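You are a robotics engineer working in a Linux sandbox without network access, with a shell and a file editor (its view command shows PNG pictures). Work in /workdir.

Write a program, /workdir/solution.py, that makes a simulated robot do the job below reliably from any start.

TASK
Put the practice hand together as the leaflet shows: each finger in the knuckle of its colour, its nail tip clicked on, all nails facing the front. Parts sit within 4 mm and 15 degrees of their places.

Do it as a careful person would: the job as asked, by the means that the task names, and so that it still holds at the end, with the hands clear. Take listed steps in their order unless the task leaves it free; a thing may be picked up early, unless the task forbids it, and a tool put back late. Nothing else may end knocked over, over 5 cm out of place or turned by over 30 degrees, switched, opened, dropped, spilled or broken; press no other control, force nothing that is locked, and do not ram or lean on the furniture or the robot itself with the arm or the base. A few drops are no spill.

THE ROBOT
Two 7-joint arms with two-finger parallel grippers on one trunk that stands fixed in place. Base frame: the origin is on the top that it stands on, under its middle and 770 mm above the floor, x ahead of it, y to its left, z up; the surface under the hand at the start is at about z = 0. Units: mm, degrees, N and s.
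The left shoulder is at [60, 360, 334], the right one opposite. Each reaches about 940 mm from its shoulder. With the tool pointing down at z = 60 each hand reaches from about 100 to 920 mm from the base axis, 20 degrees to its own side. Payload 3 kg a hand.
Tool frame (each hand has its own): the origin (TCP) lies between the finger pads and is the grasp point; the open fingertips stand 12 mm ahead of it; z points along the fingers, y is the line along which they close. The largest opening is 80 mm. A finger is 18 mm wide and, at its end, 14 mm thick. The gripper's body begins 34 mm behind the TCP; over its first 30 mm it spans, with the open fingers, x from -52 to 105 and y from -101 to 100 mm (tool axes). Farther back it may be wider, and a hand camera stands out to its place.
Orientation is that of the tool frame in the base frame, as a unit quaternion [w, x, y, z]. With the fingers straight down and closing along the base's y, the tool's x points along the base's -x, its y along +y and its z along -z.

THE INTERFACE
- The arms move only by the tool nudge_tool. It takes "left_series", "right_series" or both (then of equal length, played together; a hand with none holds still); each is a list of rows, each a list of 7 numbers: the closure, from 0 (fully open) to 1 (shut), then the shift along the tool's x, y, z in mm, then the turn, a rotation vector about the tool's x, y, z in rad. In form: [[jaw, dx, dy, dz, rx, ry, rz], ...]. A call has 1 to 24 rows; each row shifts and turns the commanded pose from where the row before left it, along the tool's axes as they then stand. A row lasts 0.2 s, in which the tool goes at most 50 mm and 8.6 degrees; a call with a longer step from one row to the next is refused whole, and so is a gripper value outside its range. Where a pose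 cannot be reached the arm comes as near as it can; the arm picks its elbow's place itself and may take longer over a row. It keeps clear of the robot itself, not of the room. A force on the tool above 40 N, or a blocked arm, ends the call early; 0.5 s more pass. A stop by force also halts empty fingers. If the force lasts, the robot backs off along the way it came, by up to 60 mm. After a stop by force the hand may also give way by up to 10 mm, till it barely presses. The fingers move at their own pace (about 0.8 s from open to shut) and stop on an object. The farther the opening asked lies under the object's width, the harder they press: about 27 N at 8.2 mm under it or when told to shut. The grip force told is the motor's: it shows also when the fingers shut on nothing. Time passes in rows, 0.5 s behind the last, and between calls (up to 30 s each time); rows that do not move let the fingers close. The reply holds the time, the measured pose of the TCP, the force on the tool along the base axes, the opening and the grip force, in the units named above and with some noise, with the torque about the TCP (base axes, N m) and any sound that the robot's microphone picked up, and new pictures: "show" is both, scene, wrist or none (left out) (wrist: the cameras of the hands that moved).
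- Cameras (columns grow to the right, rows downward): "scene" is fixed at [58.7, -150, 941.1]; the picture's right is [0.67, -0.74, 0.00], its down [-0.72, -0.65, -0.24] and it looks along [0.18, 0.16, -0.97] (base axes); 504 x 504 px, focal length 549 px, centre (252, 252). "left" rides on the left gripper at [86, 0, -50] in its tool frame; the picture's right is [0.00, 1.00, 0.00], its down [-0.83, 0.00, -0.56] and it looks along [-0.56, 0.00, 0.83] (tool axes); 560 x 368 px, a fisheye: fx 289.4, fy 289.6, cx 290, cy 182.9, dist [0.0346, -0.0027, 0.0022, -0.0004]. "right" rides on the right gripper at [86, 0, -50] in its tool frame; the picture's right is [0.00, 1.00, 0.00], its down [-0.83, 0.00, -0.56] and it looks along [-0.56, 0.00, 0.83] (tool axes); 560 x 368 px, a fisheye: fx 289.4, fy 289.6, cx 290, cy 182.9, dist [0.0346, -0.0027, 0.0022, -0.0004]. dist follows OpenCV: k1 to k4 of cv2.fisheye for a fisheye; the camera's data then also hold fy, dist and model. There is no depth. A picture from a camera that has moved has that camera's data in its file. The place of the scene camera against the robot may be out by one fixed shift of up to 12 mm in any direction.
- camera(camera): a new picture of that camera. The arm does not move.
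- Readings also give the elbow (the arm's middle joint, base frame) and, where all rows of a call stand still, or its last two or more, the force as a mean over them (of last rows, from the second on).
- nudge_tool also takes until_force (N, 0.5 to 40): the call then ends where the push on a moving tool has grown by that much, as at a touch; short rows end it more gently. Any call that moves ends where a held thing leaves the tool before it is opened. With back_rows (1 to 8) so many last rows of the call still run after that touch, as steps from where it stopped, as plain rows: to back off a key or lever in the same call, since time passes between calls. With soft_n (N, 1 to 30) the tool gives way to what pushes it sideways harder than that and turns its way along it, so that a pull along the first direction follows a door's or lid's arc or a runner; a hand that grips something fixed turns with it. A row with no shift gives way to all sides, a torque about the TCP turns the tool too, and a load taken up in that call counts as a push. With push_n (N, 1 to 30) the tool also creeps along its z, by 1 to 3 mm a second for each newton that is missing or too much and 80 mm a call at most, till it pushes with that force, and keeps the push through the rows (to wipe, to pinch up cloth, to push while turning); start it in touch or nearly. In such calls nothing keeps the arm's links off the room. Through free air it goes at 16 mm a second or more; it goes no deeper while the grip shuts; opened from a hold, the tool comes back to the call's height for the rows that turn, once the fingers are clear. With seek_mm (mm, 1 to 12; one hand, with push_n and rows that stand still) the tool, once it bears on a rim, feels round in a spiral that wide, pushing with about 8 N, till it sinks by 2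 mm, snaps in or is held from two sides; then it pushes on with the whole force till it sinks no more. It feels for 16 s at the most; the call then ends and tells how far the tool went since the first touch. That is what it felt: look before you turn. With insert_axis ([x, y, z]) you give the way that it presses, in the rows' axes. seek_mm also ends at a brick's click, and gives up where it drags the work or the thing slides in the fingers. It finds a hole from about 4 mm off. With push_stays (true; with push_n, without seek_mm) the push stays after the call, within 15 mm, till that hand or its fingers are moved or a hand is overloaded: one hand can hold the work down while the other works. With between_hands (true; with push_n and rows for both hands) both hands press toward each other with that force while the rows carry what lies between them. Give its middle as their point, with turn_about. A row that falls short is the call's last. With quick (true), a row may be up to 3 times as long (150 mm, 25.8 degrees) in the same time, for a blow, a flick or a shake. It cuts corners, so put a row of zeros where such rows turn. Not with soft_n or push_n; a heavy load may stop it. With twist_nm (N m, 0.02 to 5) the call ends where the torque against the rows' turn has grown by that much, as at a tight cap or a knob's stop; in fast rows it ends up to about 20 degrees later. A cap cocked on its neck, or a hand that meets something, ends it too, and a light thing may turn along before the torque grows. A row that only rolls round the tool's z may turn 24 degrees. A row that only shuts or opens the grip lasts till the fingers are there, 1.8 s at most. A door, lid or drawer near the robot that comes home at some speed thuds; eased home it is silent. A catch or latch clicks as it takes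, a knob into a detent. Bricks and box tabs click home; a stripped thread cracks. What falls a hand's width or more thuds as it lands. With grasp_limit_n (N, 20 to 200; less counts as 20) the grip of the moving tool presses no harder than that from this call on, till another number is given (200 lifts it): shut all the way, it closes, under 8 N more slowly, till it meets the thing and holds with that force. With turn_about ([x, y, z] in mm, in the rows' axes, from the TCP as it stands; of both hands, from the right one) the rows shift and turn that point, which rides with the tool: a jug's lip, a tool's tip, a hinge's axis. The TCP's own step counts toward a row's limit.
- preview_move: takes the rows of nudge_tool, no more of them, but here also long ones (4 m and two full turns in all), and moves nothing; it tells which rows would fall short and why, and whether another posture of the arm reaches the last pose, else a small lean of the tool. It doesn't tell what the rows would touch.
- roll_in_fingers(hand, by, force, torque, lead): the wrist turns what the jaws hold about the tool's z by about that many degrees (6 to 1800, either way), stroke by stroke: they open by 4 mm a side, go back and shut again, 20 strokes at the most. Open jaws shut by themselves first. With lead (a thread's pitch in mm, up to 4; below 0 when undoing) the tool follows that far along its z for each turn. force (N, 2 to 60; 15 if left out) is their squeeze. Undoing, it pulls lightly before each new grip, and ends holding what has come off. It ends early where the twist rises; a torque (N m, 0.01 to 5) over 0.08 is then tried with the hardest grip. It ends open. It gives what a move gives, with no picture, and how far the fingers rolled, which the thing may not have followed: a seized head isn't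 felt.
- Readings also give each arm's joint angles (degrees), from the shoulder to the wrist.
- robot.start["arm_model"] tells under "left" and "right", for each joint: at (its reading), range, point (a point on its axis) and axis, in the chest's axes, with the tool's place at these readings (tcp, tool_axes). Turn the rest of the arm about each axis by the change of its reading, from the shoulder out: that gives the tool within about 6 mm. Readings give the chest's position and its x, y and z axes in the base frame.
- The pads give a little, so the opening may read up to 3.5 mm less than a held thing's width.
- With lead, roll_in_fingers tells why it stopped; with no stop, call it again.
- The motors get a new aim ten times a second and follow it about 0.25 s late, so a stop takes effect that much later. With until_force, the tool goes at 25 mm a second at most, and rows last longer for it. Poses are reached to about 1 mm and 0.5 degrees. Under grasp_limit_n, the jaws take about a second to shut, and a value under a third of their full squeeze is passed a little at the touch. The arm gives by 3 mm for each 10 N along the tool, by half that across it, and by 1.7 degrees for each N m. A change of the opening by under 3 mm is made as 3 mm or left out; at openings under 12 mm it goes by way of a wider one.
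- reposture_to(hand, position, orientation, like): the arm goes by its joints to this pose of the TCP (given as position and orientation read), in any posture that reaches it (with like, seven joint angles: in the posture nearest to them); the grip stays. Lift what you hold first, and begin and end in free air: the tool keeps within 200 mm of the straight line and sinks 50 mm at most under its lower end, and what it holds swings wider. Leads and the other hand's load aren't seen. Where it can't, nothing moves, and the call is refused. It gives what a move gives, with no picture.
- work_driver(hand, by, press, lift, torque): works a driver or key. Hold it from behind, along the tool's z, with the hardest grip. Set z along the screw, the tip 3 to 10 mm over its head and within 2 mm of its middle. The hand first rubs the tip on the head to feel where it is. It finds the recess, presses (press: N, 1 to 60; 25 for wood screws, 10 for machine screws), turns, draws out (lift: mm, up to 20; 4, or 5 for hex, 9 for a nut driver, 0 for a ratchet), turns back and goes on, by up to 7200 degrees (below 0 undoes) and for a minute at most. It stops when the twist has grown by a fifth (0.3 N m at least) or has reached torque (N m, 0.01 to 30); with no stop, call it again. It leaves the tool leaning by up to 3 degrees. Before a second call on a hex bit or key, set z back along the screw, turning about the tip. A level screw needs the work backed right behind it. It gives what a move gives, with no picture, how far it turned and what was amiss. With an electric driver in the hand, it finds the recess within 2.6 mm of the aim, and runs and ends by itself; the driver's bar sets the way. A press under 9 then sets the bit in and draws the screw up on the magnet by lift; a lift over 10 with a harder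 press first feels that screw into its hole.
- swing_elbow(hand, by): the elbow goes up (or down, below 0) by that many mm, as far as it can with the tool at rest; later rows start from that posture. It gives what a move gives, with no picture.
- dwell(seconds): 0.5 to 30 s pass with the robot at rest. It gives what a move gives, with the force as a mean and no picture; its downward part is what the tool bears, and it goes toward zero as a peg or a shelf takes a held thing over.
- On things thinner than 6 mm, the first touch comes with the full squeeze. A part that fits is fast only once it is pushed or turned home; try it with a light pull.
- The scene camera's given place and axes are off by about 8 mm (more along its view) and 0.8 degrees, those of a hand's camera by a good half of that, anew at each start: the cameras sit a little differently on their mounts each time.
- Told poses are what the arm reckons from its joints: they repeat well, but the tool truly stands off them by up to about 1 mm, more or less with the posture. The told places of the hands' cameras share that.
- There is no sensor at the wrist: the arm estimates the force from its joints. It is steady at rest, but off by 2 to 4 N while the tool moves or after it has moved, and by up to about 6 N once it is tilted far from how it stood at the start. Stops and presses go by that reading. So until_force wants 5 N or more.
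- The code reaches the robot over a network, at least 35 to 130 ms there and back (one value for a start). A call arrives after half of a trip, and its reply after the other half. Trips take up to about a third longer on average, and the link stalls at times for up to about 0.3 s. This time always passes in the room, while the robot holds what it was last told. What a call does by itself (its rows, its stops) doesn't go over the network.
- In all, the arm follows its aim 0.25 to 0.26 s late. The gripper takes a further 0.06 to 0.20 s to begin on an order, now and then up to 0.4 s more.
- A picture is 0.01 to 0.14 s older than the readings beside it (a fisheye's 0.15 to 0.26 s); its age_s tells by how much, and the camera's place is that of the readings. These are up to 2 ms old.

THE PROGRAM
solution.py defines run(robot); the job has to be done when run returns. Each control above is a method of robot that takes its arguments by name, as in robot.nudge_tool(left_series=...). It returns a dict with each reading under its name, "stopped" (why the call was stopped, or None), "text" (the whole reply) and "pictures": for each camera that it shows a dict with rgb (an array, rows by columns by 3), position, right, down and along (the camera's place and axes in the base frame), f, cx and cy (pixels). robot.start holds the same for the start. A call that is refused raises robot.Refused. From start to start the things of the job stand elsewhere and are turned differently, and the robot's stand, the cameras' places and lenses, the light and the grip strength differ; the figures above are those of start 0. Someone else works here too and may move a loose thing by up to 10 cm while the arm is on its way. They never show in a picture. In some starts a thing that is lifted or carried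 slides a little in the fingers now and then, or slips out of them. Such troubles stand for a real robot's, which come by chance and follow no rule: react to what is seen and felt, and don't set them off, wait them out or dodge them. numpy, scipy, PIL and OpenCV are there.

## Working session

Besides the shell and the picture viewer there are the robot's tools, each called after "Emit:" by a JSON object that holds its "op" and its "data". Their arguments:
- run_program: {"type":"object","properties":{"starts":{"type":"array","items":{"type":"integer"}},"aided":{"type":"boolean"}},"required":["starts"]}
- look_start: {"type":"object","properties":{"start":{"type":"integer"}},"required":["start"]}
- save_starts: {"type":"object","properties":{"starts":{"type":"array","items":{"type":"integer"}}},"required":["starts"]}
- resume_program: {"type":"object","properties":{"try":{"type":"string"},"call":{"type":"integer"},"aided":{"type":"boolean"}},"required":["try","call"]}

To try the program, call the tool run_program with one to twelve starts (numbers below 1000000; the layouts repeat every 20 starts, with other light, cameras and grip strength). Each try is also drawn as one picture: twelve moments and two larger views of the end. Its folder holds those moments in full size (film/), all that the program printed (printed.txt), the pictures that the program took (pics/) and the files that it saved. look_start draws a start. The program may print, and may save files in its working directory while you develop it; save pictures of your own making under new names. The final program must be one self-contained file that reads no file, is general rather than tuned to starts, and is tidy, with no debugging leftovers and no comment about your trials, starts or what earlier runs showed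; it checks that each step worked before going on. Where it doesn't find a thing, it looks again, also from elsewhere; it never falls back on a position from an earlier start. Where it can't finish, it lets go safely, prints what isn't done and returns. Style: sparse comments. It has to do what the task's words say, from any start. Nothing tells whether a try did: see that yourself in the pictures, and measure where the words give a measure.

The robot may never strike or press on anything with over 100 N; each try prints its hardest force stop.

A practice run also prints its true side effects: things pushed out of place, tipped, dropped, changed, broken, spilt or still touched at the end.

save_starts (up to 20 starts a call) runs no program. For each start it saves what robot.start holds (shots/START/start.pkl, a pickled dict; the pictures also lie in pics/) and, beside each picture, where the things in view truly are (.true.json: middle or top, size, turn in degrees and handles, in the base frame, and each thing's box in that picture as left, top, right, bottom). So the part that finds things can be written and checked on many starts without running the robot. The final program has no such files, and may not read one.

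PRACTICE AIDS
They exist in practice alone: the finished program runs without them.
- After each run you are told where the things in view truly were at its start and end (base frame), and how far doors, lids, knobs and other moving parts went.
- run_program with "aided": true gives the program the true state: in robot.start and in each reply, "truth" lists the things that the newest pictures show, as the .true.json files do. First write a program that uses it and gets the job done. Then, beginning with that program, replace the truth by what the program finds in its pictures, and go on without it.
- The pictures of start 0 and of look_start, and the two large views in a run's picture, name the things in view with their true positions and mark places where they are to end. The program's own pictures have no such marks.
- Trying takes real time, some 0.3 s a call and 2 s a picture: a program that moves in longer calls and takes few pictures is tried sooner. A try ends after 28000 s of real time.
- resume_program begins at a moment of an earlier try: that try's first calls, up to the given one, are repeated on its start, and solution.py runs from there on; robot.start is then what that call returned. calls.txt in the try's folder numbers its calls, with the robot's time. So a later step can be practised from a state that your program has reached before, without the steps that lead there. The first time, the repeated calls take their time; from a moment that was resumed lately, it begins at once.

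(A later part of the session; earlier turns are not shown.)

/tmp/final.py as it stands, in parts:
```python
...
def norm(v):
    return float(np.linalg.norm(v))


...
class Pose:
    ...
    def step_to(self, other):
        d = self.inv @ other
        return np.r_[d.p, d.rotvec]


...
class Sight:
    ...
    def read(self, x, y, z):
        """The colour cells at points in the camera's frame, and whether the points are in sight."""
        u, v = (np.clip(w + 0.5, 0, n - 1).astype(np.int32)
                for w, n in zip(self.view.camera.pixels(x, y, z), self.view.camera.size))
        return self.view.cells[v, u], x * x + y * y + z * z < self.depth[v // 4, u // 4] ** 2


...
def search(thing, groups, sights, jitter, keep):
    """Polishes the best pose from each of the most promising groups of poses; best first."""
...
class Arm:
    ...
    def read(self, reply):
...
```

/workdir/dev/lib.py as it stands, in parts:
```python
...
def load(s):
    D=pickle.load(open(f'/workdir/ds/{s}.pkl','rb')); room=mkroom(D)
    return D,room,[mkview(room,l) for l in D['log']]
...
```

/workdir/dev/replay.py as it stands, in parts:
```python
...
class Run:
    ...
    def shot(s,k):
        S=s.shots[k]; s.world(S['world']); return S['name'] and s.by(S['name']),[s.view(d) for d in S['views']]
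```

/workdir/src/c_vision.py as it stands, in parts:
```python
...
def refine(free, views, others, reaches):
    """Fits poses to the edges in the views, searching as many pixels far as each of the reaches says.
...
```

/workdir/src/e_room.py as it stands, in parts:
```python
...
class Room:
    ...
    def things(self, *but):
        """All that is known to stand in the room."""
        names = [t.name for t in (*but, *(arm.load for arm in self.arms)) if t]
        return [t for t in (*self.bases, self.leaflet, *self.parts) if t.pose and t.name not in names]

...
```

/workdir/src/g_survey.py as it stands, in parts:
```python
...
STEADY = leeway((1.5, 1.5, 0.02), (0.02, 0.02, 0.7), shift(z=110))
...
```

```bash
cd /workdir; grep -v "  step\|  swung\|shares" runs/046_start124/log.txt | awk '/slipped/{f=1} f' | cut -c1-200 | head -70; cat /tmp/stress_a.txt /tmp/stress_b.txt | cut -c1-200
```

```text
c208 t329 r306 trouble#30 the little finger slipped out @ assemble:1651 step:1667 insert:1784 take_over:1185 travel:1119 <genexpr>:1119 swing:963 read:900
c212 t338 r312   swing [  48.   -4.  -25.  103.   -1.   65. -101.] [ 20.  24.  24.  -3.  -2. -19. -70.]
c213 t342 r313   swing [  69.   20.   -1.   99.   -3.   46. -170.] [ 21.  23.  24.  -3.  -2. -20. -70.]
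c216 t345 r317   swing [ 68.  17.   0. 101.  -5.  62. -95.] [ 1. -3. -1.  1. -1. 16. 75.]
c217 t348 r318   swing [ 69.  13.  -0. 102.  -6.  78. -20.] [-2. -3.  2.  1. -2. 16. 75.]
c221 t356 r324   swing [ 45. -25. -27. 123. -11.  75. -43.] [  7.   8.  27.  17.  -5. -11. -18.]
c222 t359 r325   swing [ 51. -17.   0. 140. -15.  64. -61.] [  8.   8.  26.  17.  -5. -11. -17.]
c225 t362 r329   swing [ 54. -18.   0. 140.  -1.  66.  -5.] [ 3. -0. -1. -0. 14.  2. 56.]
c226 t364 r330   swing [ 56. -18.  -0. 140.  13.  67.  50.] [ 7. -0. -4. -0. 13.  2. 57.]
c229 t367 r333   swing [ 60.  -5.   0. 126.   8.  60. -24.] [  4.  12.  -0. -13.  -6.  -7. -73.]
c230 t369 r334   swing [ 64.   7.  -0. 113.   3.  53. -97.] [  3.  12.   1. -13.  -6.  -7. -73.]
c231 t372 r335   swing [  69.   19.   -1.  100.   -3.   46. -170.] [  7.  12.  -3. -13.  -5.  -7. -74.]
c234 t375 r339   swing [  67.   17.    1.  101.   -8.   60. -109.] [ 2. -3. -2.  1. -4. 14. 60.]
c235 t377 r340   swing [ 69.  14.  -1. 101. -12.  74. -48.] [ 1. -2. -1.  1. -4. 14. 61.]
c238 t380 r345 bases ['nail tip board', 'practice hand', 'finger block']
c238 t380 r345 either way [np.float32(21692.75), np.float32(-9645.262)]
c238 t380 r346 bases met 0.75
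c239 t388 r352   swing [ 44. -26. -26. 131.  -8.  57. -88.] [  7.   7.  27.  25.  -3. -28. -62.]
c240 t391 r353   swing [  50.  -19.    0.  157.  -11.   29. -151.] [  7.   7.  26.  25.  -3. -28. -62.]
c243 t394 r356   swing [ 50. -16.  -1. 152.  -2.  37. -79.] [-1.  2. -1. -4. 10.  8. 71.]
c244 t396 r357   swing [ 49. -14.  -2. 148.   8.  45.  -7.] [ 1.  3. -3. -4.  9.  8. 72.]
c245 t399 r358   swing [ 48. -11.  -2. 144.  18.  53.  64.] [ 1.  2. -3. -4.  9.  8. 72.]
c248 t402 r361   swing [ 55.   1.  -0. 135.  10.  42. -12.] [  9.  13.  -1.  -9.  -8. -10. -76.]
c249 t405 r363   swing [ 64.  14.  -1. 126.   2.  32. -88.] [ 13.  13.  -4.  -9.  -8. -10. -75.]
c250 t407 r364   swing [  73.   27.   -2.  116.   -6.   21. -163.] [ 10.  13.  -2.  -9.  -7. -10. -76.]
c254 t412 r367   swing [ 69.  28.   2. 101.  -2.  51. -77.] [  1.  11.  -2. -14.   5.  17.  86.]
c255 t415 r368   swing [70. 40.  0. 87.  3. 68.  9.] [  3.  11.  -4. -14.   6.  17.  85.]
c259 t420 r372   swing [ 49.   2. -24.  95.   1.  82. -10.] [-19. -30. -26.  11.  -1.   3. -20.]
c260 t421 r373   swing [ 30. -28. -50. 106.   0.  85. -30.] [-15. -30. -30.  11.  -0.   3. -20.]
c261 t423 r375   swing [ 43. -19. -23. 125. -10.  62. -68.] [ 11.  10.  28.  19.  -9. -23. -40.]
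c262 t425 r375   swing [  53.   -9.    4.  144.  -19.   39. -108.] [ 12.  10.  26.  19.  -9. -23. -39.]
c265 t428 r379   swing [ 56.  -5.  -2. 137.  -3.  50. -32.] [ 3.  4. -7. -6. 16. 11. 76.]
c266 t430 r380   swing [ 59.  -1.  -9. 131.  13.  61.  43.] [ 13.   4. -17.  -6.  15.  11.  76.]
c269 t434 r383   swing [ 52.   7.   5. 127.   7.  48. -26.] [ 10.   8.  -3.  -3.  -6. -13. -70.]
c270 t436 r384   swing [ 61.  14.   2. 124.   1.  35. -96.] [ 12.   8.  -6.  -3.  -6. -13. -70.]
c271 t439 r385   swing [  71.   22.   -1.  121.   -5.   22. -165.] [ 11.   8.  -4.  -3.  -6. -13. -69.]
c275 t443 r388   swing [ 68.  19.   1. 114.   2.  40. -92.] [-2.  5.  1. -6.  7.  8. 74.]
c276 t446 r389   swing [ 66.  24.   2. 108.   9.  48. -18.] [-1.  5.  0. -6.  7.  8. 74.]
c277 t448 r390   swing [ 64.  30.   2. 102.  15.  55.  56.] [-1.  5.  0. -6.  7.  8. 74.]
c280 t451 r399 calibrated 0.81 [array([-1.19,  1.61, -4.33, -0.3 ,  0.18, -0.19]), array([ 1.21, -0.43, -2.56,  0.14, -0.29,  0.3 ])]
c280 t451 r410 confirm little finger 0.00 [336. 138.   9.]
c280 t451 r410 confirm thumb finger 0.00 [392. 303.  11.]
c280 t451 r410 confirm middle nail tip 0.77 [ 253. -284.   22.]
c280 t451 r410 confirm ring nail tip 0.73 [ 285. -197.   32.]
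c280 t451 r411 confirm index nail tip 0.72 [ 299. -250.   32.]
c280 t451 r411 confirm little nail tip 0.69 [ 312. -304.   32.]
c280 t451 r411 confirm thumb nail tip 0.71 [ 228. -239.   32.]
c280 t451 r411 parts 7 2 2
c281 t460 r418   swing [ 49.  24.  16. 105.   2.  59. -25.] [-13.   0.  13.   5. -12.  -5. -84.]
c282 t464 r419   swing [  36.   24.   29.  110.  -10.   54. -109.] [-12.  -0.  12.   5. -11.  -5. -84.]
c283 t466 r421   swing [  23.   24.   42.  115.  -21.   49. -193.] [-12.   0.  12.   5. -11.  -5. -85.]
c284 t469 r422   swing [  27.   30.   37.  115.  -27.   43. -190.] [ 5.  6. -6.  1. -5. -6.  3.]
c288 t472 r426   swing [  43.   32.   22.  103.  -16.   44. -165.] [ 24.  11. -25. -11.   3. -10.  30.]
c289 t474 r426   swing [  67.   43.   -2.   92.  -13.   34. -135.] [ 25.  10. -26. -10.   4. -11.  29.]
c293 t477 r430   swing [ 59.  48.   7.  69.  -8.  64. -52.] [ -3.  16.   3. -21.   7.  18.  84.]
c294 t480 r431   swing [56. 64. 10. 48. -1. 81. 32.] [ -2.  16.   2. -21.   7.  17.  84.]
c297 t483 r436 confirm little finger 0.81 [335. 137.   9.]
c297 t483 r437 confirm thumb finger 0.62 [391. 303.  10.]
c297 t483 r437 parts 2 0 0
c297 t483 r437 survey#31 
     practice hand [335.2  29.8  65.9] z1.00 yaw-117 
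     finger block [280.8 233.5  10.2] z1.00 yaw-83 
     nail tip board [ 269.7 -257.8    5.2] z1.00 yaw104 
     leaflet [619.1 -77.  132.5] z1.00 yaw-100 
     middle finger [340.2  39.5 157. ] z1.00 yaw-117 
     ring finger [327.7  15.1 150.9] z0.99 yaw-117 
     index finger [352.9  64.1 147.9] z0.99 yaw-117 
     little finger [334.6 136.7   8.8] z-0.00 yaw80 
     thumb finger [391.  302.8  10.5] z-0.00 yaw97 
     middle nail tip [ 253.2 -283.6   21.8] z-0.02 yaw-106 
200 yaw -169 [300.  12.] little nail tip 71s ['move thumb finger', 'move middle nail tip (lying)', 'move index nail tip (lying)', 'move little nail tip (lying)']
201 yaw -4 [339.   3.] thumb finger at edge of nail tip board 104s ['move thumb finger (lying)', 'move ring nail tip (lying)', 'move thumb nail tip (lying)']
202 yaw 114 [267.  -4.] ring nail tip 93s []
203 yaw -149 [315. -11.] thumb nail tip 75s []
204 yaw -161 [314.  -5.] index nail tip at edge of nail tip board 66s ['move middle nail tip (lying)', 'shove index nail tip 20 z28']
205 yaw 116 [330. -20.] ring nail tip 46s ['move middle nail tip']
206 yaw 179 [325.  -8.] None 95s ['move thumb finger (lying)']
207 yaw 138 [259.  -0.] None 25s []
208 yaw -105 [335.  13.] thumb nail tip 25s []
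209 yaw 67 [260.   6.] thumb nail tip 253s ['move thumb finger (lying)', 'move middle nail tip (lying)', 'move ring nail tip (lying)', 'move thumb nail tip (lying)']
210 yaw -31 [309.  13.] ring nail tip at edge of finger block 31s ['shove ring nail tip 40 z14', 'move ring nail tip (lying)']
211 yaw -105 [278.  -9.] None 44s []
212 yaw -6 [292. -15.] thumb finger 106s ['move thumb finger (lying)']
213 yaw -34 [301.  15.] thumb nail tip 54s []
214 yaw -163 [239.  -6.] None 63s []
215 yaw 178 [330. -33.] ring nail tip 55s ['move thumb nail tip (lying)']
216 yaw -53 [331.  17.] None 28s []
217 yaw 83 [324.  16.] thumb finger at edge of nail tip board 38s ['move thumb finger (lying)']
218 yaw 108 [338.   7.] thumb finger 25s ['move middle nail tip']
219 yaw 112 [305. -15.] index finger 48s ['move middle nail tip', 'move index nail tip (lying)']
220 yaw 143 [328. -23.] None 15s []
221 yaw 145 [279. -17.] little finger 34s ['move middle nail tip', 'move little nail tip (lying)']
222 yaw 80 [270.  15.] index nail tip at edge of finger block 43s ['move thumb finger', 'move middle nail tip', 'shove index nail tip 70 z14', 'move index nail tip (lying)']
223 yaw 63 [327.  -6.] None 16s []
224 yaw 41 [289. -18.] index nail tip 77s ['move middle nail tip (lying)', 'move index nail tip (lying)', 'move little nail tip (lying)', 'move thumb nail tip (lying)']
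225 yaw 179 [295.  -5.] middle nail tip at edge of nail tip board 95s ['move thumb nail tip (lying)', 'shove middle nail tip 40 z27', 'move middle nail tip (lying)']
226 yaw 162 [303.  15.] thumb nail tip 35s ['move thumb nail tip (lying)']
227 yaw -118 [284.  -1.] middle finger 48s ['move middle nail tip (lying)', 'move little nail tip (lying)']
20 yaw -136 [259.  -3.] None 21s ['move middle nail tip']
21 yaw 76 [315.   8.] thumb finger 40s ['move thumb nail tip (lying)']
22 yaw -162 [290.   8.] thumb nail tip 47s ['move index nail tip (lying)']
23 yaw -134 [306.  10.] little nail tip 61s ['move middle nail tip', 'move little nail tip (lying)']
24 yaw 27 [265.  -7.] thumb finger 163s ['move thumb finger (lying)']
25 yaw 150 [253.  19.] None 61s ['move middle nail tip (lying)']
26 yaw -156 [283. -19.] None 18s []
27 yaw -136 [306. -13.] index nail tip 69s ['move middle nail tip', 'move index nail tip (lying)']
28 yaw 96 [323.  28.] None 51s []
29 yaw 7 [234.   0.] index nail tip 43s ['move index nail tip (lying)']
30 yaw -147 [254.  -5.] index finger 42s ['move middle nail tip']
31 yaw 62 [329. -31.] middle nail tip 93s ['move thumb nail tip', 'move middle nail tip (lying)']
32 yaw -44 [246.   5.] middle finger 137s ['move thumb finger (lying)', 'move index nail tip (lying)']
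33 yaw 147 [278.   5.] None 27s []
34 yaw -93 [228.  27.] little finger 86s ['move thumb finger (lying)']
35 yaw 157 [266.  -3.] middle finger 45s []
36 yaw 142 [248.  -7.] None 46s []
37 yaw -155 [307.  12.] None 40s []
38 yaw 79 [282. -18.] little finger 66s []
39 yaw -131 [284.   3.] thumb finger 36s ['move middle nail tip']
40 yaw 159 [310.  14.] thumb finger 27s ['move middle nail tip']
41 yaw -135 [335.  19.] index nail tip 45s []
42 yaw 129 [315.  -4.] little finger 50s ['move middle nail tip (lying)']
43 yaw -173 [301. -33.] index finger 35s ['move index finger (lying)']
44 yaw -34 [242. -17.] thumb nail tip 50s ['move middle nail tip', 'move little nail tip (lying)', 'move thumb nail tip (lying)']
45 yaw 95 [292.   2.] index finger 22s []
46 yaw -82 [329. -30.] ring finger 35s ['move thumb finger (lying)']
47 yaw -13 [311.  18.] thumb nail tip 47s ['move thumb finger (lying)', 'move thumb nail tip (lying)']
48 yaw 5 [271.   7.] middle finger 34s ['move middle finger (lying)']
49 yaw -39 [269.   7.] ring finger 26s ['move thumb finger']
50 yaw 17 [316.  24.] None 39s ['move middle nail tip (lying)']
51 yaw -88 [334. -14.] None 36s ['move middle nail tip (lying)']
52 yaw 7 [297.   5.] None 43s ['move middle nail tip (lying)', 'move little nail tip (lying)']
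53 yaw -61 [229.  16.] None 20s []
54 yaw -151 [253.   1.] None 19s []
```

```bash
cd /workdir; cat dev/lg.sh; grep -v "  step\|  swung\|shares\|  swing\|^     " runs/046_start124/log.txt | awk '/survey#31/{f=1} f' | cut -c1-230 | head -50; grep -A16 "survey" runs/046_start124/log.txt | tail -18 | cut -c1-100; tail -5 runs/046_start124/calls.txt | cut -c1-200
```

```text
#!/bin/sh
# lg.sh run from-pattern lines
grep -v "  step\|shares\|^     \|confirm\| turn \|  swing\|  swung" /workdir/runs/$1*/log.txt | sed -n "/$2/,\$p" | sed 's/ r[0-9]* / /; s/stopped in row \([0-9]*\) (\(.\)[a-z]* hand): the force on the tool changed[^[]*/force \1 \2 /; s/  */ /g' | cut -c1-${4:-150} | head -$3
c297 t483 r437 survey#31 
c297 t483 r445 fetch thumb finger right 3.96 False
c304 t503 r456 fit#32 thumb finger 0.71 [  0.47   0.12  -0.02   1.4    2.41 172.05]
c308 t510 r459 grip -1.20 [-0.4  -0.22 -0.57] [-1.3  0.6  0.2]
c312 t514 r463 load#33 thumb finger 0.61 [-0.31  0.52  1.08 -0.02 -0.25  0.13]
c312 t514 r467 handover thumb finger 2.59 [400.52  -4.47 330.85] [400.    17.32 347.32]
c323 t531 r483 fit#34 thumb finger 0.52 [ -1.32   0.02   0.48  -0.48   0.83 124.9 ]
c324 t533 r488 handover thumb finger 2.96 [400.52  -4.47 270.85] [400.    17.32 287.32]
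c336 t550 r503 fit#35 thumb finger 0.67 [-0.64 -0.68 -0.21 -1.27 -2.24 79.79]
c337 t552 r505 handover thumb finger 2.54 [400.52  -4.47 330.85] [400.    17.32 347.32]
c350 t570 r522 fit#36 thumb finger 0.66 [ -0.98   1.1   -0.48  -0.64  -1.42 152.9 ]
c351 t572 r526 handover thumb finger 2.65 [400.52  -4.47 330.85] [400.    17.32 347.32]
c363 t587 r539 fit#37 thumb finger 0.53 [-1.68  0.11  2.12 -1.09  0.2   8.92]
c367 t593 r543 grip -1.50 [ 0.51  0.15 -0.32] [-0.9 -1.4 -1.8]
c371 t597 r548 load#38 thumb finger 0.58 [ 1.11  0.22 -1.64 -0.11 -3.24 -2.99]
c377 t606 r558 loose 0.52 0.75 0.71 0.76
c377 t606 r558 load#39 thumb finger 0.71 [ 3.4  -0.13 -2.5   0.43  4.33 -3.27]
c377 t606 r558 base#40 practice hand 0.64 [-0.75 -0.3  -0.   -0.    0.   -0.15]
c377 t606 r558 socket 0.73 [0.03 0.54 0.  ]
c380 t614 r566 load#41 thumb finger 0.70 [-0.   -0.07 -0.01  0.11  0.14 -3.5 ]
c380 t614 r567 base#42 practice hand 0.52 [-0.18 -0.14 -0.   -0.    0.   -0.4 ]
c380 t614 r567 socket 0.74 [0.29 0.24 0.  ]
c383 t616 r570 load#43 thumb finger 0.72 [-0.03 -0.    0.15  0.08  0.3  -1.58]
c383 t616 r570 base#44 practice hand 0.50 [ 1.91  0.02 -0.   -0.   -0.   -0.  ]
c383 t616 r570 socket 0.66 [-0.5   0.27  0.  ]
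c387 t623 r575 down 0.12 [ 0.35 -0.07  0.13 -0.08 -0.26 -0.22] [ 0.3 -0.4 -1.9] True 0.00
c392 t627 r579 seated#45 thumb finger
c393 t629 r586 shove little finger left [300.62 112.27  27.07] [320.12 126.26  27.07] [ 0.15 -0.21 -0.97]
c404 t658 r620   !refused [ -90.    7.  131.  168.  143.   -3. -157.] [-14.  13.  -2.   6.  48.  -7. -66.]
c405 t663 r621   !refused [ -90.    7.  131.  168.  143.   -3. -157.] [-13.   7.   6.   3.  23.  -3. -32.]
c406 t664 r621   !refused [ -90.    7.  131.  168.  143.   -3. -157.] [ -9.   4.   5.   2.   9.  -2. -12.]
c417 t682 r633 confirm little finger 0.64 [343. 142.  10.]
c417 t682 r633 parts 1 1 1
c431 t709 r659 confirm little finger 0.59 [344. 142.   9.]
c431 t709 r659 parts 1 0 0
c431 t709 r666 trouble#46 no part that is due can be found and reached @ assemble:1651 step:1681
c461 t760 r705 bases ['nail tip board', 'practice hand', 'finger block']
c461 t760 r706 either way [np.float32(23598.559), np.float32(-11670.463)]
c461 t760 r707 bases met 0.74
c498 t825 r754 calibrated 0.82 [array([-0.96,  1.17, -4.13, -0.33,  0.14, -0.14]), array([ 1.21, -0.32, -2.46,  0.15, -0.29,  0.3 ])]
c498 t825 r759 confirm little finger 0.00 [344. 142.   9.]
c498 t825 r760 confirm middle nail tip 0.75 [ 253. -284.   21.]
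c498 t825 r760 confirm ring nail tip 0.70 [ 285. -197.   31.]
c498 t825 r760 confirm index nail tip 0.75 [ 298. -251.   31.]
c498 t825 r760 confirm little nail tip 0.80 [ 312. -304.   32.]
c498 t825 r760 confirm thumb nail tip 0.74 [ 228. -239.   31.]
c498 t825 r760 parts 6 1 1
c513 t856 r780 confirm little finger 0.60 [344. 141.   9.]
c513 t856 r780 parts 1 0 0
c513 t856 r780 survey#47 
--
c683 t1156 r1022 survey#51 
     practice hand [335.1  29.8  66.3] z1.00 yaw-117 
     finger block [280.7 233.3  10. ] z1.00 yaw97 
     nail tip board [ 269.7 -258.     5.1] z1.00 yaw104 
     leaflet [619.1 -77.9 132.5] z1.00 yaw-99 
     middle finger [340.1  39.6 157.4] z1.00 yaw-117 
     ring finger [327.6  15.3 151.2] z0.99 yaw-117 
     index finger [352.7  64.2 148.2] z0.99 yaw-117 
     little finger [343.6 141.7   8.9] z0.01 yaw81 
     thumb finger [366.5  91.   98.8] z0.84 yaw-117 
     middle nail tip [ 253.  -283.7   21.8] z0.00 yaw-100 
     ring nail tip [ 284.9 -196.9   31.5] z1.00 yaw-87 
     index nail tip [ 298.4 -250.6   31.5] z1.00 yaw-64 
     little nail tip [ 312.2 -304.    31.5] z1.00 yaw-59 
     thumb nail tip [ 228.3 -239.3   31.5] z1.00 yaw-86
c683 t1156 r1027 trouble#52 no part that is due can be found and reached @ assemble:1651 step:1681
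c683 t1156 r1027 end
679 1150.9 s reposture_to
680 1153.8 s reposture_to
681 1154.8 s reposture_to
682 1155.6 s nudge_tool
683 1155.6 s camera
```

View /workdir/runs/046_start124/film.png

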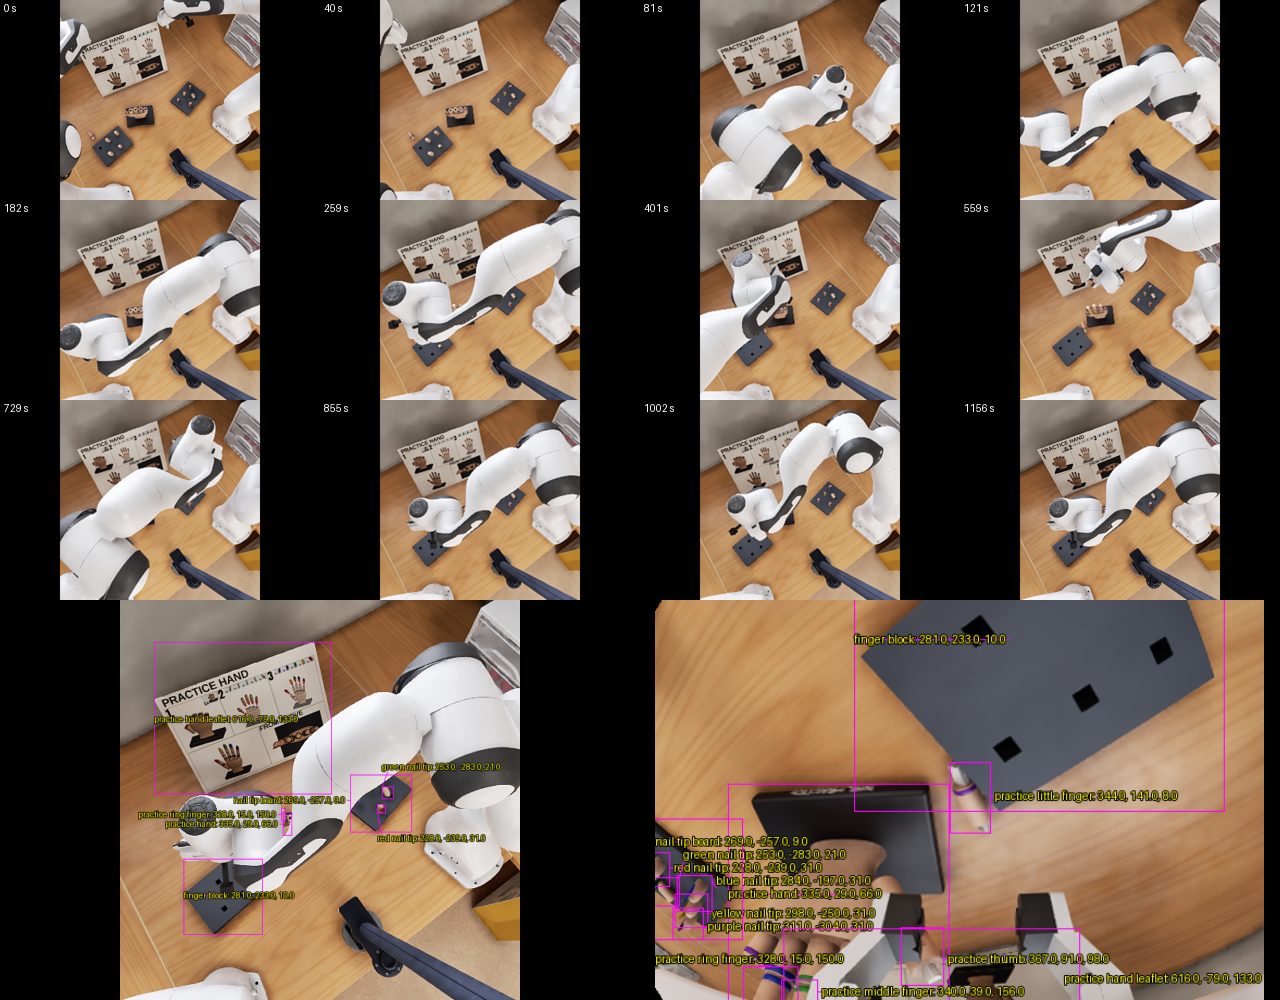

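```bash
cd /workdir; for f in $(grep -l "slipped" runs/*/log.txt); do python3 - $f <<'EOF'
import sys,re
L=open(sys.argv[1]).read().split('\n')
for i,l in enumerate(L):
    m=re.search(r'trouble#\d+ the (.*) slipped out @ (.*)',l)
    if m:
        n=m.group(1); where=' '.join(x.split(':')[0] for x in m.group(2).split()[2:5])
        pos=next((x.strip() for x in L[i:] if x.startswith('     '+n)),None)
        hand=next((x.strip() for x in L[i:] if x.startswith('     practice hand')),None)
        print(sys.argv[1].split('/')[1],l.split()[1],where,'|',pos,'|',hand and hand[14:])
EOF
done; for s in 125 128 131; do echo == $s; grep "trouble\|set down\|shove\|!nudge\|!repos" runs/046_start$s/log.txt | cut -c1-230; done
```

```text
025_start1 t1775 hand_over take_over travel | None | None
025_start15 t597 insert set_down take_over | index finger [400.7  29.1  11. ] z0.01 yaw62 | [265.6 -23.2  65.5] z1.00 yaw-102
025_start7 t1941 insert take_over travel | little finger [358.6 -85.2   8.7] z0.03 yaw-36 | [231.5 -17.1  65.5] z1.00 yaw-105
026_start35 t545 hand_over take_over travel | little nail tip [248.6  84.4   7.8] z-0.00 yaw156 | [265.1 -25.1  65.7] z1.00 yaw-101
028_start25 t393 line play call | thumb finger [ 536.8 -264.    10.6] z0.02 yaw111 | [315.1 -29.7  65.5] z1.00 yaw22
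028_start36 t798 insert take_over travel | index nail tip [388.1  57.4   8.7] z0.01 yaw-26 | [300.4 -35.2  65.9] z1.00 yaw-78
033_start45 t812 hand_over take_over travel | middle nail tip [ 422.9 -307.5    9.2] z0.01 yaw-126 | [310.2 -32.5  66.2] z1.00 yaw20
033_start48 t508 insert take_over travel | thumb finger [513.8  30.8  10.6] z-0.01 yaw-1 | [273.3 -31.8  65.7] z1.00 yaw-92
038_start64 t327 insert take_over travel | little finger [284.7 106.2  10.3] z0.00 yaw-174 | [335.3  29.5  65.7] z1.00 yaw-117
038_start64 t1132 fetch go line | None | [335.5  29.   65.6] z1.00 yaw-117
043_start108 t808 relocate set_down take_over | thumb finger [429.8  70.6  11.3] z-0.01 yaw135 | [274.2 -54.8  65.2] z1.00 yaw-95
044_start108 t593 insert take_over travel | thumb finger [433.8 292.7  11.6] z0.02 yaw-145 | [275.  -39.4  65.7] z1.00 yaw-95
044_start108 t809 insert take_over travel | thumb finger [342.1 291.8  31.9] z0.01 yaw-99 | [275.  -39.3  65.4] z1.00 yaw-95
046_start124 t329 insert take_over travel | little finger [334.6 136.7   8.8] z-0.00 yaw80 | [335.2  29.8  65.9] z1.00 yaw-117
046_start126 t447 insert take_over travel | ring nail tip [ 253.2 -101.6    8.8] z-0.01 yaw6 | [259.7  -4.3  65.8] z1.00 yaw-175
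046_start126 t790 hand_over take_over travel | little nail tip [ 451.8 -187.5    8. ] z-0.01 yaw164 | [259.4  -4.4  66.5] z1.00 yaw-175
046_start128 t655 hand_over take_over travel | thumb finger [375.2  44.6  10.6] z0.02 yaw-161 | [270.5 -33.1  65.7] z1.00 yaw-93
== 125
c205 t328 r322 trouble#32 the place of the little finger is not where it was @ assemble:1651 step:1667 insert:1787 sight_seat:1823
c246 t398 r398 trouble#38 the place of the little finger is not where it was @ assemble:1651 step:1667 insert:1787 sight_seat:1823
c311 t518 r515   !nudge_tool stopped in row 2 (right hand): it sank and bears again, or is held from two sides; the commanded pose is now the measured one []
c316 t522 r519 trouble#50 the little finger is not seen in its place @ assemble:1651 step:1667 insert:1791 let_go:1861
c388 t675 r698   !nudge_tool ['right hand out of reach, approached as far as the arm can: row 3 (row 3: the arm would meet the other arm; short by 21.0 mm and 0.0 degrees)']
c388 t675 r698 trouble#52 the right arm was stopped: out of reach @ assemble:1651 step:1679 relocate:1868 fetch:1686 take_over:1185 travel:1115 rise:1129 go:941
c483 t868 r890 set down thumb finger [ 409.72 -210.2    16.73]
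c518 t988 r1076 set down thumb finger [ 401.83 -201.6    13.36]
c623 t1210 r1279   !nudge_tool ['heard: snap']
c660 t1265 r1330   !nudge_tool ['heard: snap']
c695 t1318 r1382   !nudge_tool ['heard: snap']
c751 t1400 r1460   !nudge_tool ['heard: snap']
c810 t1489 r1540   !nudge_tool ['heard: snap']
== 128
c226 t361 r381 trouble#38 the thumb finger is not as it was @ assemble:1651 step:1679 relocate:1868 fetch:1696
c315 t537 r573 set down thumb finger [439.9  270.46  18.73]
c350 t655 r699   !reposture_to stopped (right hand): the held thing left the tool; the commanded pose is now the measured one ['heard: thud']
c350 t655 r699 trouble#43 the thumb finger slipped out @ assemble:1651 step:1667 hand_over:1754 take_over:1185 travel:1119 swing:963 read:900
c446 t864 r918 set down thumb finger [470.79 270.15  16.16]
c555 t1081 r1142   !nudge_tool ['heard: snap']
c590 t1128 r1186   !nudge_tool ['heard: snap']
c648 t1204 r1259   !nudge_tool ['heard: snap']
c719 t1299 r1351   !nudge_tool ['heard: snap']
c777 t1384 r1437   !nudge_tool ['heard: snap']
== 131
c276 t423 r398   !nudge_tool ['heard: snap']
c311 t474 r444   !nudge_tool ['heard: snap']
c348 t529 r499   !nudge_tool ['heard: snap']
c382 t577 r552   !nudge_tool ['heard: snap']
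c441 t661 r645   !nudge_tool ['heard: snap']
c444 t666 r650 trouble#108 the right arm was stopped: out of reach @ assemble:1651 step:1667 insert:1791 let_go:1857 go:941
```

```bash
cd /workdir; sh dev/lg.sh 046_start125 "fetch little finger" 62 170; echo; grep -B12 -A3 "trouble#108" runs/046_start131/log.txt | cut -c1-170; grep -B2 -A2 "^44[234] " runs/046_start131/calls.txt | cut -c1-200
```

```text
c187 t297 fetch little finger right 0.05 True
c194 t312 fit#28 little finger 0.81 [-0.23 -1.1 0.03 0.02 0.01 1.37]
c198 t319 grip -0.70 [ 0.09 0.57 -0.12] [-0.1 -1.1 -0.9]
c202 t323 load#29 little finger 0.75 [ 0.04 0.25 -0.13 -0.14 -0.11 0.65]
c205 t328 load#30 little finger 0.71 [-0.01 -0.04 -0. 0.01 -0.01 0.29]
c205 t328 base#31 practice hand 0.63 [-3.19 0.33 -0. 0. 0. -0.07]
c205 t328 socket 0.41 [-0.12 -0.25 0. ]
c205 t328 trouble#32 the place of the little finger is not where it was @ assemble:1651 step:1667 insert:1787 sight_seat:1823
c230 t368 bases ['nail tip board', 'practice hand', 'finger block']
c230 t368 either way [np.float32(28125.754), np.float32(-12907.135)]
c230 t368 bases met 0.72
c238 t381 calibrated 0.81 [array([ 0.83, -5.82, 2.85, -0.04, -0.21, 0.02]), array([-2.85, -2.18, -2.66, 0.36, 0.02, -0.39])]
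c238 t381 survey#33 
c243 t393 load#34 little finger 0.72 [ 0. -0.01 0.07 0.04 0.04 -1.05]
c243 t393 base#35 practice hand 0.65 [-4.02 0.83 -0. 0. 0. -0.03]
c243 t393 socket 0.39 [-0.37 -0.04 0. ]
c246 t398 load#36 little finger 0.71 [ 0. 0.01 0.02 -0.01 -0.02 1.09]
c246 t398 base#37 practice hand 0.62 [-0.91 -0.03 -0. 0. 0. -0.04]
c246 t398 socket 0.32 [-0.14 -0.05 0. ]
c246 t398 trouble#38 the place of the little finger is not where it was @ assemble:1651 step:1667 insert:1787 sight_seat:1823
c274 t440 bases ['nail tip board', 'practice hand', 'finger block']
c274 t440 either way [np.float32(29624.512), np.float32(-9583.109)]
c274 t440 bases met 0.75
c282 t456 calibrated 0.83 [array([ 0.86, -5.97, 2.68, -0.04, -0.23, 0.04]), array([-2.85, -2.18, -2.66, 0.36, 0.02, -0.39])]
c282 t456 survey#39 
c288 t468 load#40 little finger 0.69 [ 0.01 0.05 0.02 -0.05 -0.02 -0. ]
c288 t468 base#41 practice hand 0.67 [-3.86 0.69 -0. 0. 0. -0.01]
c288 t468 socket 0.41 [-0.24 -0. 0. ]
c291 t474 load#42 little finger 0.72 [ 0.06 -0. -0.06 -0.01 -0.04 0.9 ]
c291 t474 base#43 practice hand 0.60 [-1.37 -0.02 -0. -0. 0. -0.08]
c291 t474 socket 0.32 [-0.38 0.02 0. ]
c294 t477 load#44 little finger 0.72 [-0.01 -0.05 0. 0.02 0.19 -1.05]
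c294 t477 base#45 practice hand 0.61 [-0.1 -0. -0. -0. 0. 0.03]
c294 t477 socket 0.33 [-0.3 0.05 0. ]
c298 t481 down 15.79 [ 0.41 -0.07 15.79 0.04 -0.12 0.06] [-1.1 0. 0.1] False 0.00
c302 t501 load#46 little finger 0.67 [ 0.21 0.1 -0.08 0.13 -0.6 -3.25]
c302 t501 down 15.19 [-0.85 -0.31 15.26 -0.14 -0.24 -0.61] [-0.5 2.9 6.5] False 0.61
c305 t504 load#47 little finger 0.68 [-0.07 -0.12 0.07 0. 0.09 0.69]
c305 t504 base#48 practice hand 0.64 [-0.72 -0.18 -0. -0. 0. 0.04]
c305 t504 socket 0.33 [-0.04 0.16 0. ]
c309 t508 down 15.53 [-0.42 0.07 15.52 0.21 -0.12 0.03] [-0.9 -1.1 0.1] False 0.00
c311 t518 !nudge_tool stopped in row 2 (right hand): it sank and bears again, or is held from two sides; the commanded pose is now the measured one []
c311 t518 down 1.04 [-4.14 -1.04 0.93 -0.42 -1.07 -0.03] [-0.4 0.2 0.2] True 0.00
c316 t522 seated#49 little finger
c316 t522 trouble#50 the little finger is not seen in its place @ assemble:1651 step:1667 insert:1791 let_go:1861
c344 t570 bases ['nail tip board', 'practice hand', 'finger block']
c344 t570 either way [np.float32(29576.648), np.float32(-11239.324)]
c344 t570 bases met 0.73
c378 t629 calibrated 0.82 [array([ 0.48, -5.37, 2.85, 0.03, -0.19, 0.04]), array([-2.88, -2.61, -2.78, 0.24, 0.02, -0.36])]
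c378 t629 parts 6 1 1
c387 t653 parts 1 0 0
c387 t653 survey#51 
c387 t653 fetch thumb finger right 2.65 False
c388 t675 !nudge_tool ['right hand out of reach, approached as far as the arm can: row 3 (row 3: the arm would meet the other arm; short by 21.0 mm and 0.0 degrees)']
c388 t675 trouble#52 the right arm was stopped: out of reach @ assemble:1651 step:1679 relocate:1868 fetch:1686 take_over:1185 travel:1115 rise:1129 go:941
c419 t728 bases ['nail tip board', 'practice hand', 'finger block']
c419 t728 either way [np.float32(28148.195), np.float32(-12434.676)]
c419 t728 bases met 0.73
c456 t789 calibrated 0.83 [array([ 0.44, -5.7 , 2.73, -0.01, -0.19, 0.06]), array([-2.74, -2.25, -2.79, 0.31, -0.01, -0.36])]
c456 t789 parts 6 1 1
c467 t816 parts 1 0 0
c467 t816 survey#53 

c431 t649 r621 shares practice hand 0.73
c434 t651 r626 load#104 thumb nail tip 0.80 [ 0.02 -0.01 -0.   -0.16  0.15 -0.14]
c434 t651 r626 base#105 practice hand 0.60 [ 0.03 -0.1  -0.   -0.    0.    0.03]
c434 t651 r627 base#106 thumb finger 0.48 [-1.2   1.56  0.13 -0.9   1.65  0.39]
c434 t651 r627 shares practice hand 0.73
c435 t653 r629   step [-0.05  0.2  13.3   0.13  0.01  0.17] [-0.05  0.17]
c436 t654 r630   step [ 0.3   0.64 11.62  0.07  0.11  0.17] [0.33 0.62]
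c437 t654 r631   step [0.25 0.17 8.82 0.07 0.11 0.17] [0.27 0.15]
c440 t658 r639 load#107 thumb nail tip 0.75 [ 0.02  0.22 -0.04 -0.15 -0.19  0.62]
c440 t658 r639 down 2.24 [ 0.   -0.43  2.28  0.1  -0.14  0.19] [ 3.3  2.  12.3] False 0.24
c441 t661 r645   !nudge_tool ['heard: snap']
c441 t661 r645 down -2.44 [-0.11 -0.61 -2.4   0.22 -0.61 -0.35] [ 8.7  6.7 22.6] True 0.24
c444 t666 r650 trouble#108 the right arm was stopped: out of reach @ assemble:1651 step:1667 insert:1791 let_go:1857 go:941
c448 t670 r652   swing [  42.   -3.  -25.  100.    2.   90. -111.] [-12. -25. -25.   6.  -2.  -5.  81.]
c449 t673 r653   swung [-5.  0.  5.  0.  0. -0. -0.]
c449 t673 r653   swing [ 30. -28. -50. 106.   0.  85. -30.] [ -7. -25. -30.   6.  -3.  -5.  81.]
440 658.3 s camera
441 661.3 s nudge_tool
442 662.5 s nudge_tool
443 664.1 s nudge_tool
444 665.5 s nudge_tool
445 666.5 s nudge_tool
446 667.5 s nudge_tool
```

```bash
cd /workdir/dev; cat t108.py; cat replay.py | head -60; python3 - <<'EOF'
import cv2,numpy as np,glob
ims=[cv2.imread(glob.glob('/workdir/runs/046_start125/s%03d_*'%k)[0]) for k in (31,35,45,49)]
ims=[cv2.resize(i,(540,540),interpolation=cv2.INTER_CUBIC) for i in ims]
cv2.imwrite('/workdir/v/a.png',np.vstack([np.hstack(ims[:2]),np.hstack(ims[2:])]))
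EOF
```

```text
from replay import *
n=sys.argv[1]; r=Run(n); j=r.job; ims=[]
half=int(sys.argv[2])
for k in map(int,sys.argv[3:]):
    p,views=r.shot(k); v=views[-1]; arm=v.arm
    c=p.centre if p is not j.hand else (arm.load.at(v.pose@arm.hold).pose.p)
    ims.append(label(overlay(v,[p],c,half,200/half,[t for t in j.things(p)]),'%d %s'%(k,r.shots[k]['tag'])))
mont(ims,'/workdir/v/a.png',4)
from lib import *
class Run:
    def __init__(s,name):
        s.dir=glob.glob(f'/workdir/runs/{name}*')[0]; s.D=pickle.load(open(s.dir+'/data.pkl','rb'))
        r=Rb(); r.start=s.D['start']; s.job=Job(r); s.shots=s.D['shots']
    def all(s): j=s.job; return [*j.bases,j.leaflet,*j.parts]
    def by(s,n): return [t for t in s.all() if t.name==n][0]
    def world(s,W):
        j=s.job
        for t in s.all():
            t.pose=Pose(*W['things'][t.name]) if t.name in W['things'] else None
            if t in j.parts: t.seated=t.name in W['seated']
        for a,w in zip(j.arms,W['arms']):
            a.camera.pose=Pose(*w['cam']); a.q=w['q']; a.pose=a.aim=Pose(*w['pose']); a.opening=w['opening']
            a.load=w['load'] and s.by(w['load']); a.hold=w['hold'] and Pose(*w['hold']); a.first_hold=w.get('first') and Pose(*w['first'])
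    def view(s,d):
        v=View.__new__(View); arm=s.job.arms[d['side']=='right']; v.camera=arm.camera; v.rgb=d['rgb']; v.cells=d['cells']; v.arm=arm
        v.pose=v.told=Pose(*d['pose']); v.contrast=v.rgb.astype(np.float32)@OPPONENT.T
        v.carried=[arm.gripper(Pose(p,R),d['opening'] if i==0 else 18) if n=='gripper' else s.by(n).at(Pose(p,R)) for i,(n,p,R,_) in enumerate(d['carried'])]
        return v
    def shot(s,k):
        S=s.shots[k]; s.world(S['world']); return S['name'] and s.by(S['name']),[s.view(d) for d in S['views']]
```

View /workdir/v/a.png

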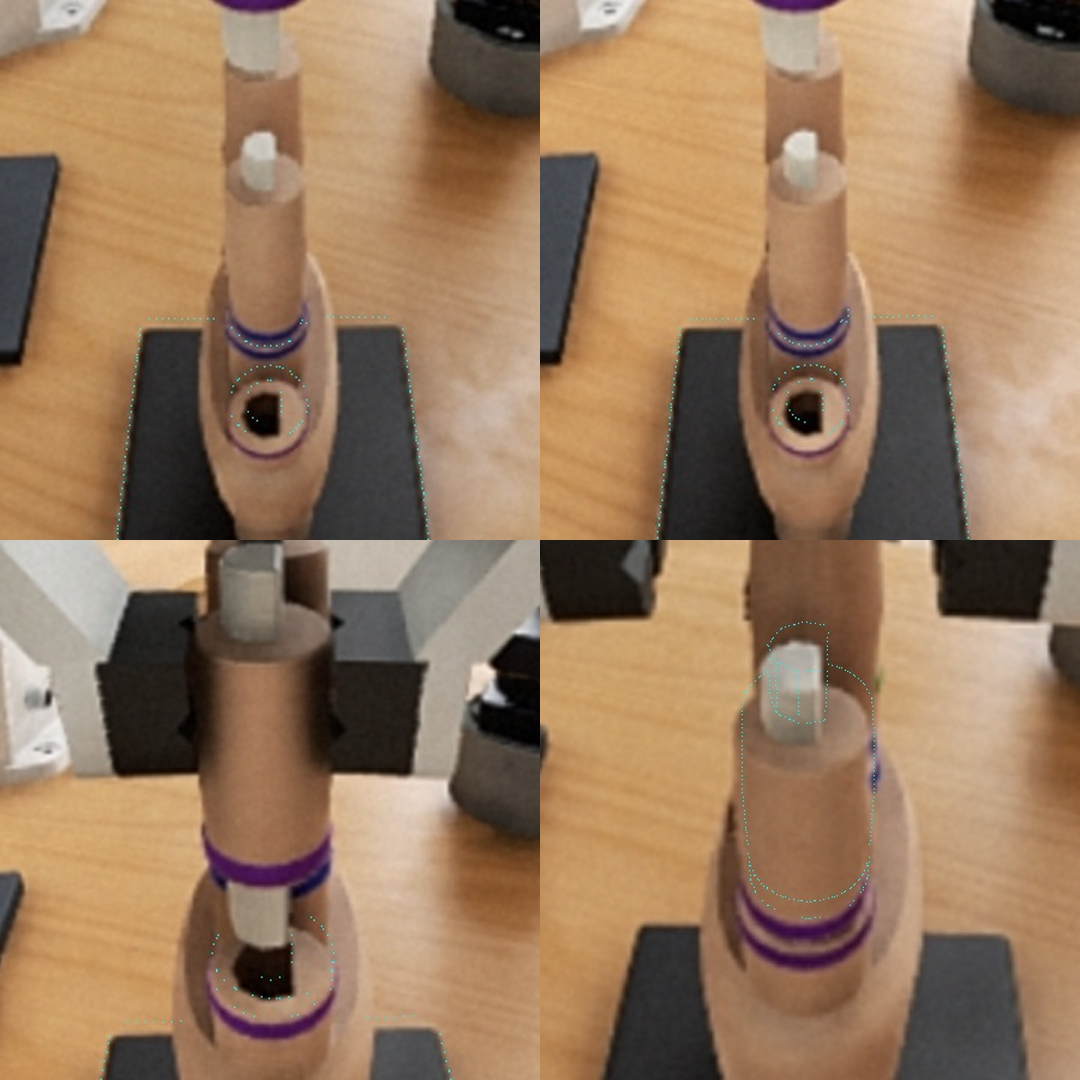

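```bash
cd /workdir/dev; pkill -f stress.py; cat /tmp/stress_a.txt /tmp/stress_b.txt | grep -c . ; cat /tmp/stress_a.txt /tmp/stress_b.txt | grep "STUCK\|noway\|NOPLAN" | cut -c1-200; cat > t125.py <<'EOF'
from replay import *
import multiprocessing as mp
def one(d):
    r=Run(d.split('/')[-1]); j=r.job; out=[]; hist=[]
    for k,S in enumerate(r.shots):
        if S['tag'] in('fetch','fit','seated','trouble','survey'): hist=[]
        if S['tag']!='base' or S['name']!='practice hand': continue
        _,views=r.shot(k-1); start=j.hand.pose
        v=views[-1]; hist=[v] if len(hist)>=3 else hist+[v]
        res=[]
        for reaches in ((6,4,3,2),(2,2,2),(3,2,2)):
            j.hand.pose=start; m=refine({j.hand:STEADY},hist,j.things(j.hand),reaches); res.append((m,j.hand.pose))
        arm=v.arm; seat=arm.load.seat
        d_=[ (start@seat).step_to(p@seat)[:3] for m,p in res]
        out.append((d.split('/')[-1],k,arm.load.name,[m for m,_ in res],d_))
    return out
if __name__=='__main__':
    ds=sorted(sum([glob.glob('/workdir/runs/%s_*'%n) for n in sys.argv[1:]],[]))
    R=sum(mp.Pool(2).map(one,ds),[]); pickle.dump(R,open('/tmp/t125.pkl','wb'))
    M=np.array([x[3] for x in R]); print(len(R),M.mean(0))
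    for n,k,p,m,d in R:
        if max(norm(d[0]-d[1]),norm(d[2]-d[1]))>0.9: print(n,k,p,np.round(m,2),*[x[:2].round(1) for x in d])
EOF
OMP_NUM_THREADS=1 timeout 570 python3 t125.py 046 045
```

```text
69
706 [0.75 0.75 0.75]
045_start112 90 thumb nail tip [0.68 0.58 0.68] [1.6 0.2] [-0.2  0.2] [1.6 0.2]
045_start113 44 thumb finger [0.47 0.48 0.48] [ 2.1 -0.6] [-0.2  0.1] [-0.2  0.1]
045_start113 102 thumb nail tip [0.67 0.59 0.65] [ 1.7 -0.2] [-0.3  0. ] [ 1.7 -0.2]
045_start114 92 little nail tip [0.76 0.78 0.78] [-3.4  0. ] [0.2 0.1] [0.2 0.1]
045_start114 103 thumb nail tip [0.87 0.71 0.7 ] [3.9 0.6] [-0.3  0.7] [-0.3  0.7]
045_start115 92 thumb nail tip [0.65 0.5  0.65] [1.6 0.5] [-0.2 -0.3] [1.6 0.1]
045_start116 42 thumb finger [0.57 0.53 0.56] [ 1.2 -0.4] [-0.1 -0.1] [ 1.2 -0.4]
045_start116 76 thumb nail tip [0.67 0.54 0.66] [ 1.5 -0. ] [-0.1 -0. ] [ 1.5 -0. ]
045_start117 47 thumb finger [0.52 0.57 0.56] [ 1.5 -0.2] [-0.1  0. ] [-0.1  0. ]
045_start117 109 thumb nail tip [0.57 0.51 0.57] [ 1.8 -0.4] [-0.3 -0.3] [ 1.8 -0.4]
045_start118 42 thumb finger [0.63 0.62 0.62] [ 1.  -0.2] [ 0.2 -0.1] [ 0.8 -0.2]
045_start118 49 ring nail tip [0.86 0.59 0.84] [-2.1  0. ] [0.3 0. ] [-2.1  0. ]
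045_start118 88 thumb nail tip [0.7  0.58 0.69] [1.6 0.3] [-0.2 -0. ] [1.6 0.3]
045_start119 80 thumb nail tip [0.63 0.53 0.64] [1.4 0. ] [-0.3 -0.1] [ 1.4 -0.2]
045_start120 42 thumb finger [0.55 0.49 0.55] [1.2 0.1] [-0.1  0.1] [1.2 0.1]
045_start121 102 thumb nail tip [0.65 0.55 0.56] [1.9 0. ] [-0.3 -0. ] [-0.3  0. ]
045_start122 104 thumb nail tip [0.53 0.5  0.45] [ 1.9 -0.7] [-0.7 -0.8] [-0.6 -0.6]
045_start123 76 thumb nail tip [0.57 0.51 0.59] [ 1.5 -0.2] [-0.8  0.3] [1.5 0.1]
046_start124 44 thumb finger [0.5  0.48 0.47] [1.6 0. ] [-0.1  0.2] [0.1 0.2]
046_start125 31 little finger [0.63 0.68 0.69] [-3.1  0.3] [-0.6  0.3] [-0.6  0.3]
046_start125 35 little finger [0.65 0.75 0.75] [-3.9  0.8] [-1.1  0.8] [-1.2  0.8]
046_start125 41 little finger [0.67 0.72 0.72] [-3.7  0.7] [-1.1  0.7] [-1.2  0.6]
046_start125 63 thumb finger [0.69 0.66 0.68] [1.3 0.4] [0.1 0.3] [1.3 0.4]
046_start125 122 little nail tip [0.77 0.8  0.8 ] [-3.4  0.3] [-1.2  0.2] [-1.2  0.2]
046_start125 125 little nail tip [0.7  0.66 0.7 ] [-1.6  0. ] [-0.2  0. ] [-1.6  0. ]
046_start126 44 thumb finger [0.55 0.57 0.57] [1. 0.] [-0.1 -0. ] [-0. -0.]
046_start128 53 thumb finger [0.57 0.57 0.57] [1.5 0. ] [-0.1  0.1] [-0.   0.1]
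046_start128 118 thumb nail tip [0.58 0.58 0.57] [ 2.2 -0.5] [-1.1 -0.4] [-1.1 -0.4]
046_start129 103 thumb nail tip [0.72 0.59 0.72] [1.3 0.1] [-0.3  0.2] [1.3 0.1]
046_start131 102 thumb nail tip [0.6  0.52 0.6 ] [ 1.7 -0.2] [-0.2 -0.1] [ 1.7 -0.2]
046_start132 90 thumb nail tip [0.62 0.56 0.56] [ 2.  -0.1] [-0.5 -0.1] [-0.3 -0.1]
046_start133 46 thumb finger [0.42 0.44 0.42] [1.1 0.2] [ 0.1 -0.1] [0.5 0.1]
046_start133 102 thumb nail tip [0.58 0.5  0.5 ] [2.2 0. ] [-0.4  0.1] [-0.4  0.1]
046_start135 92 thumb nail tip [0.54 0.51 0.51] [ 1.8 -0. ] [-0.2 -0.2] [-0.2 -0.2]
```

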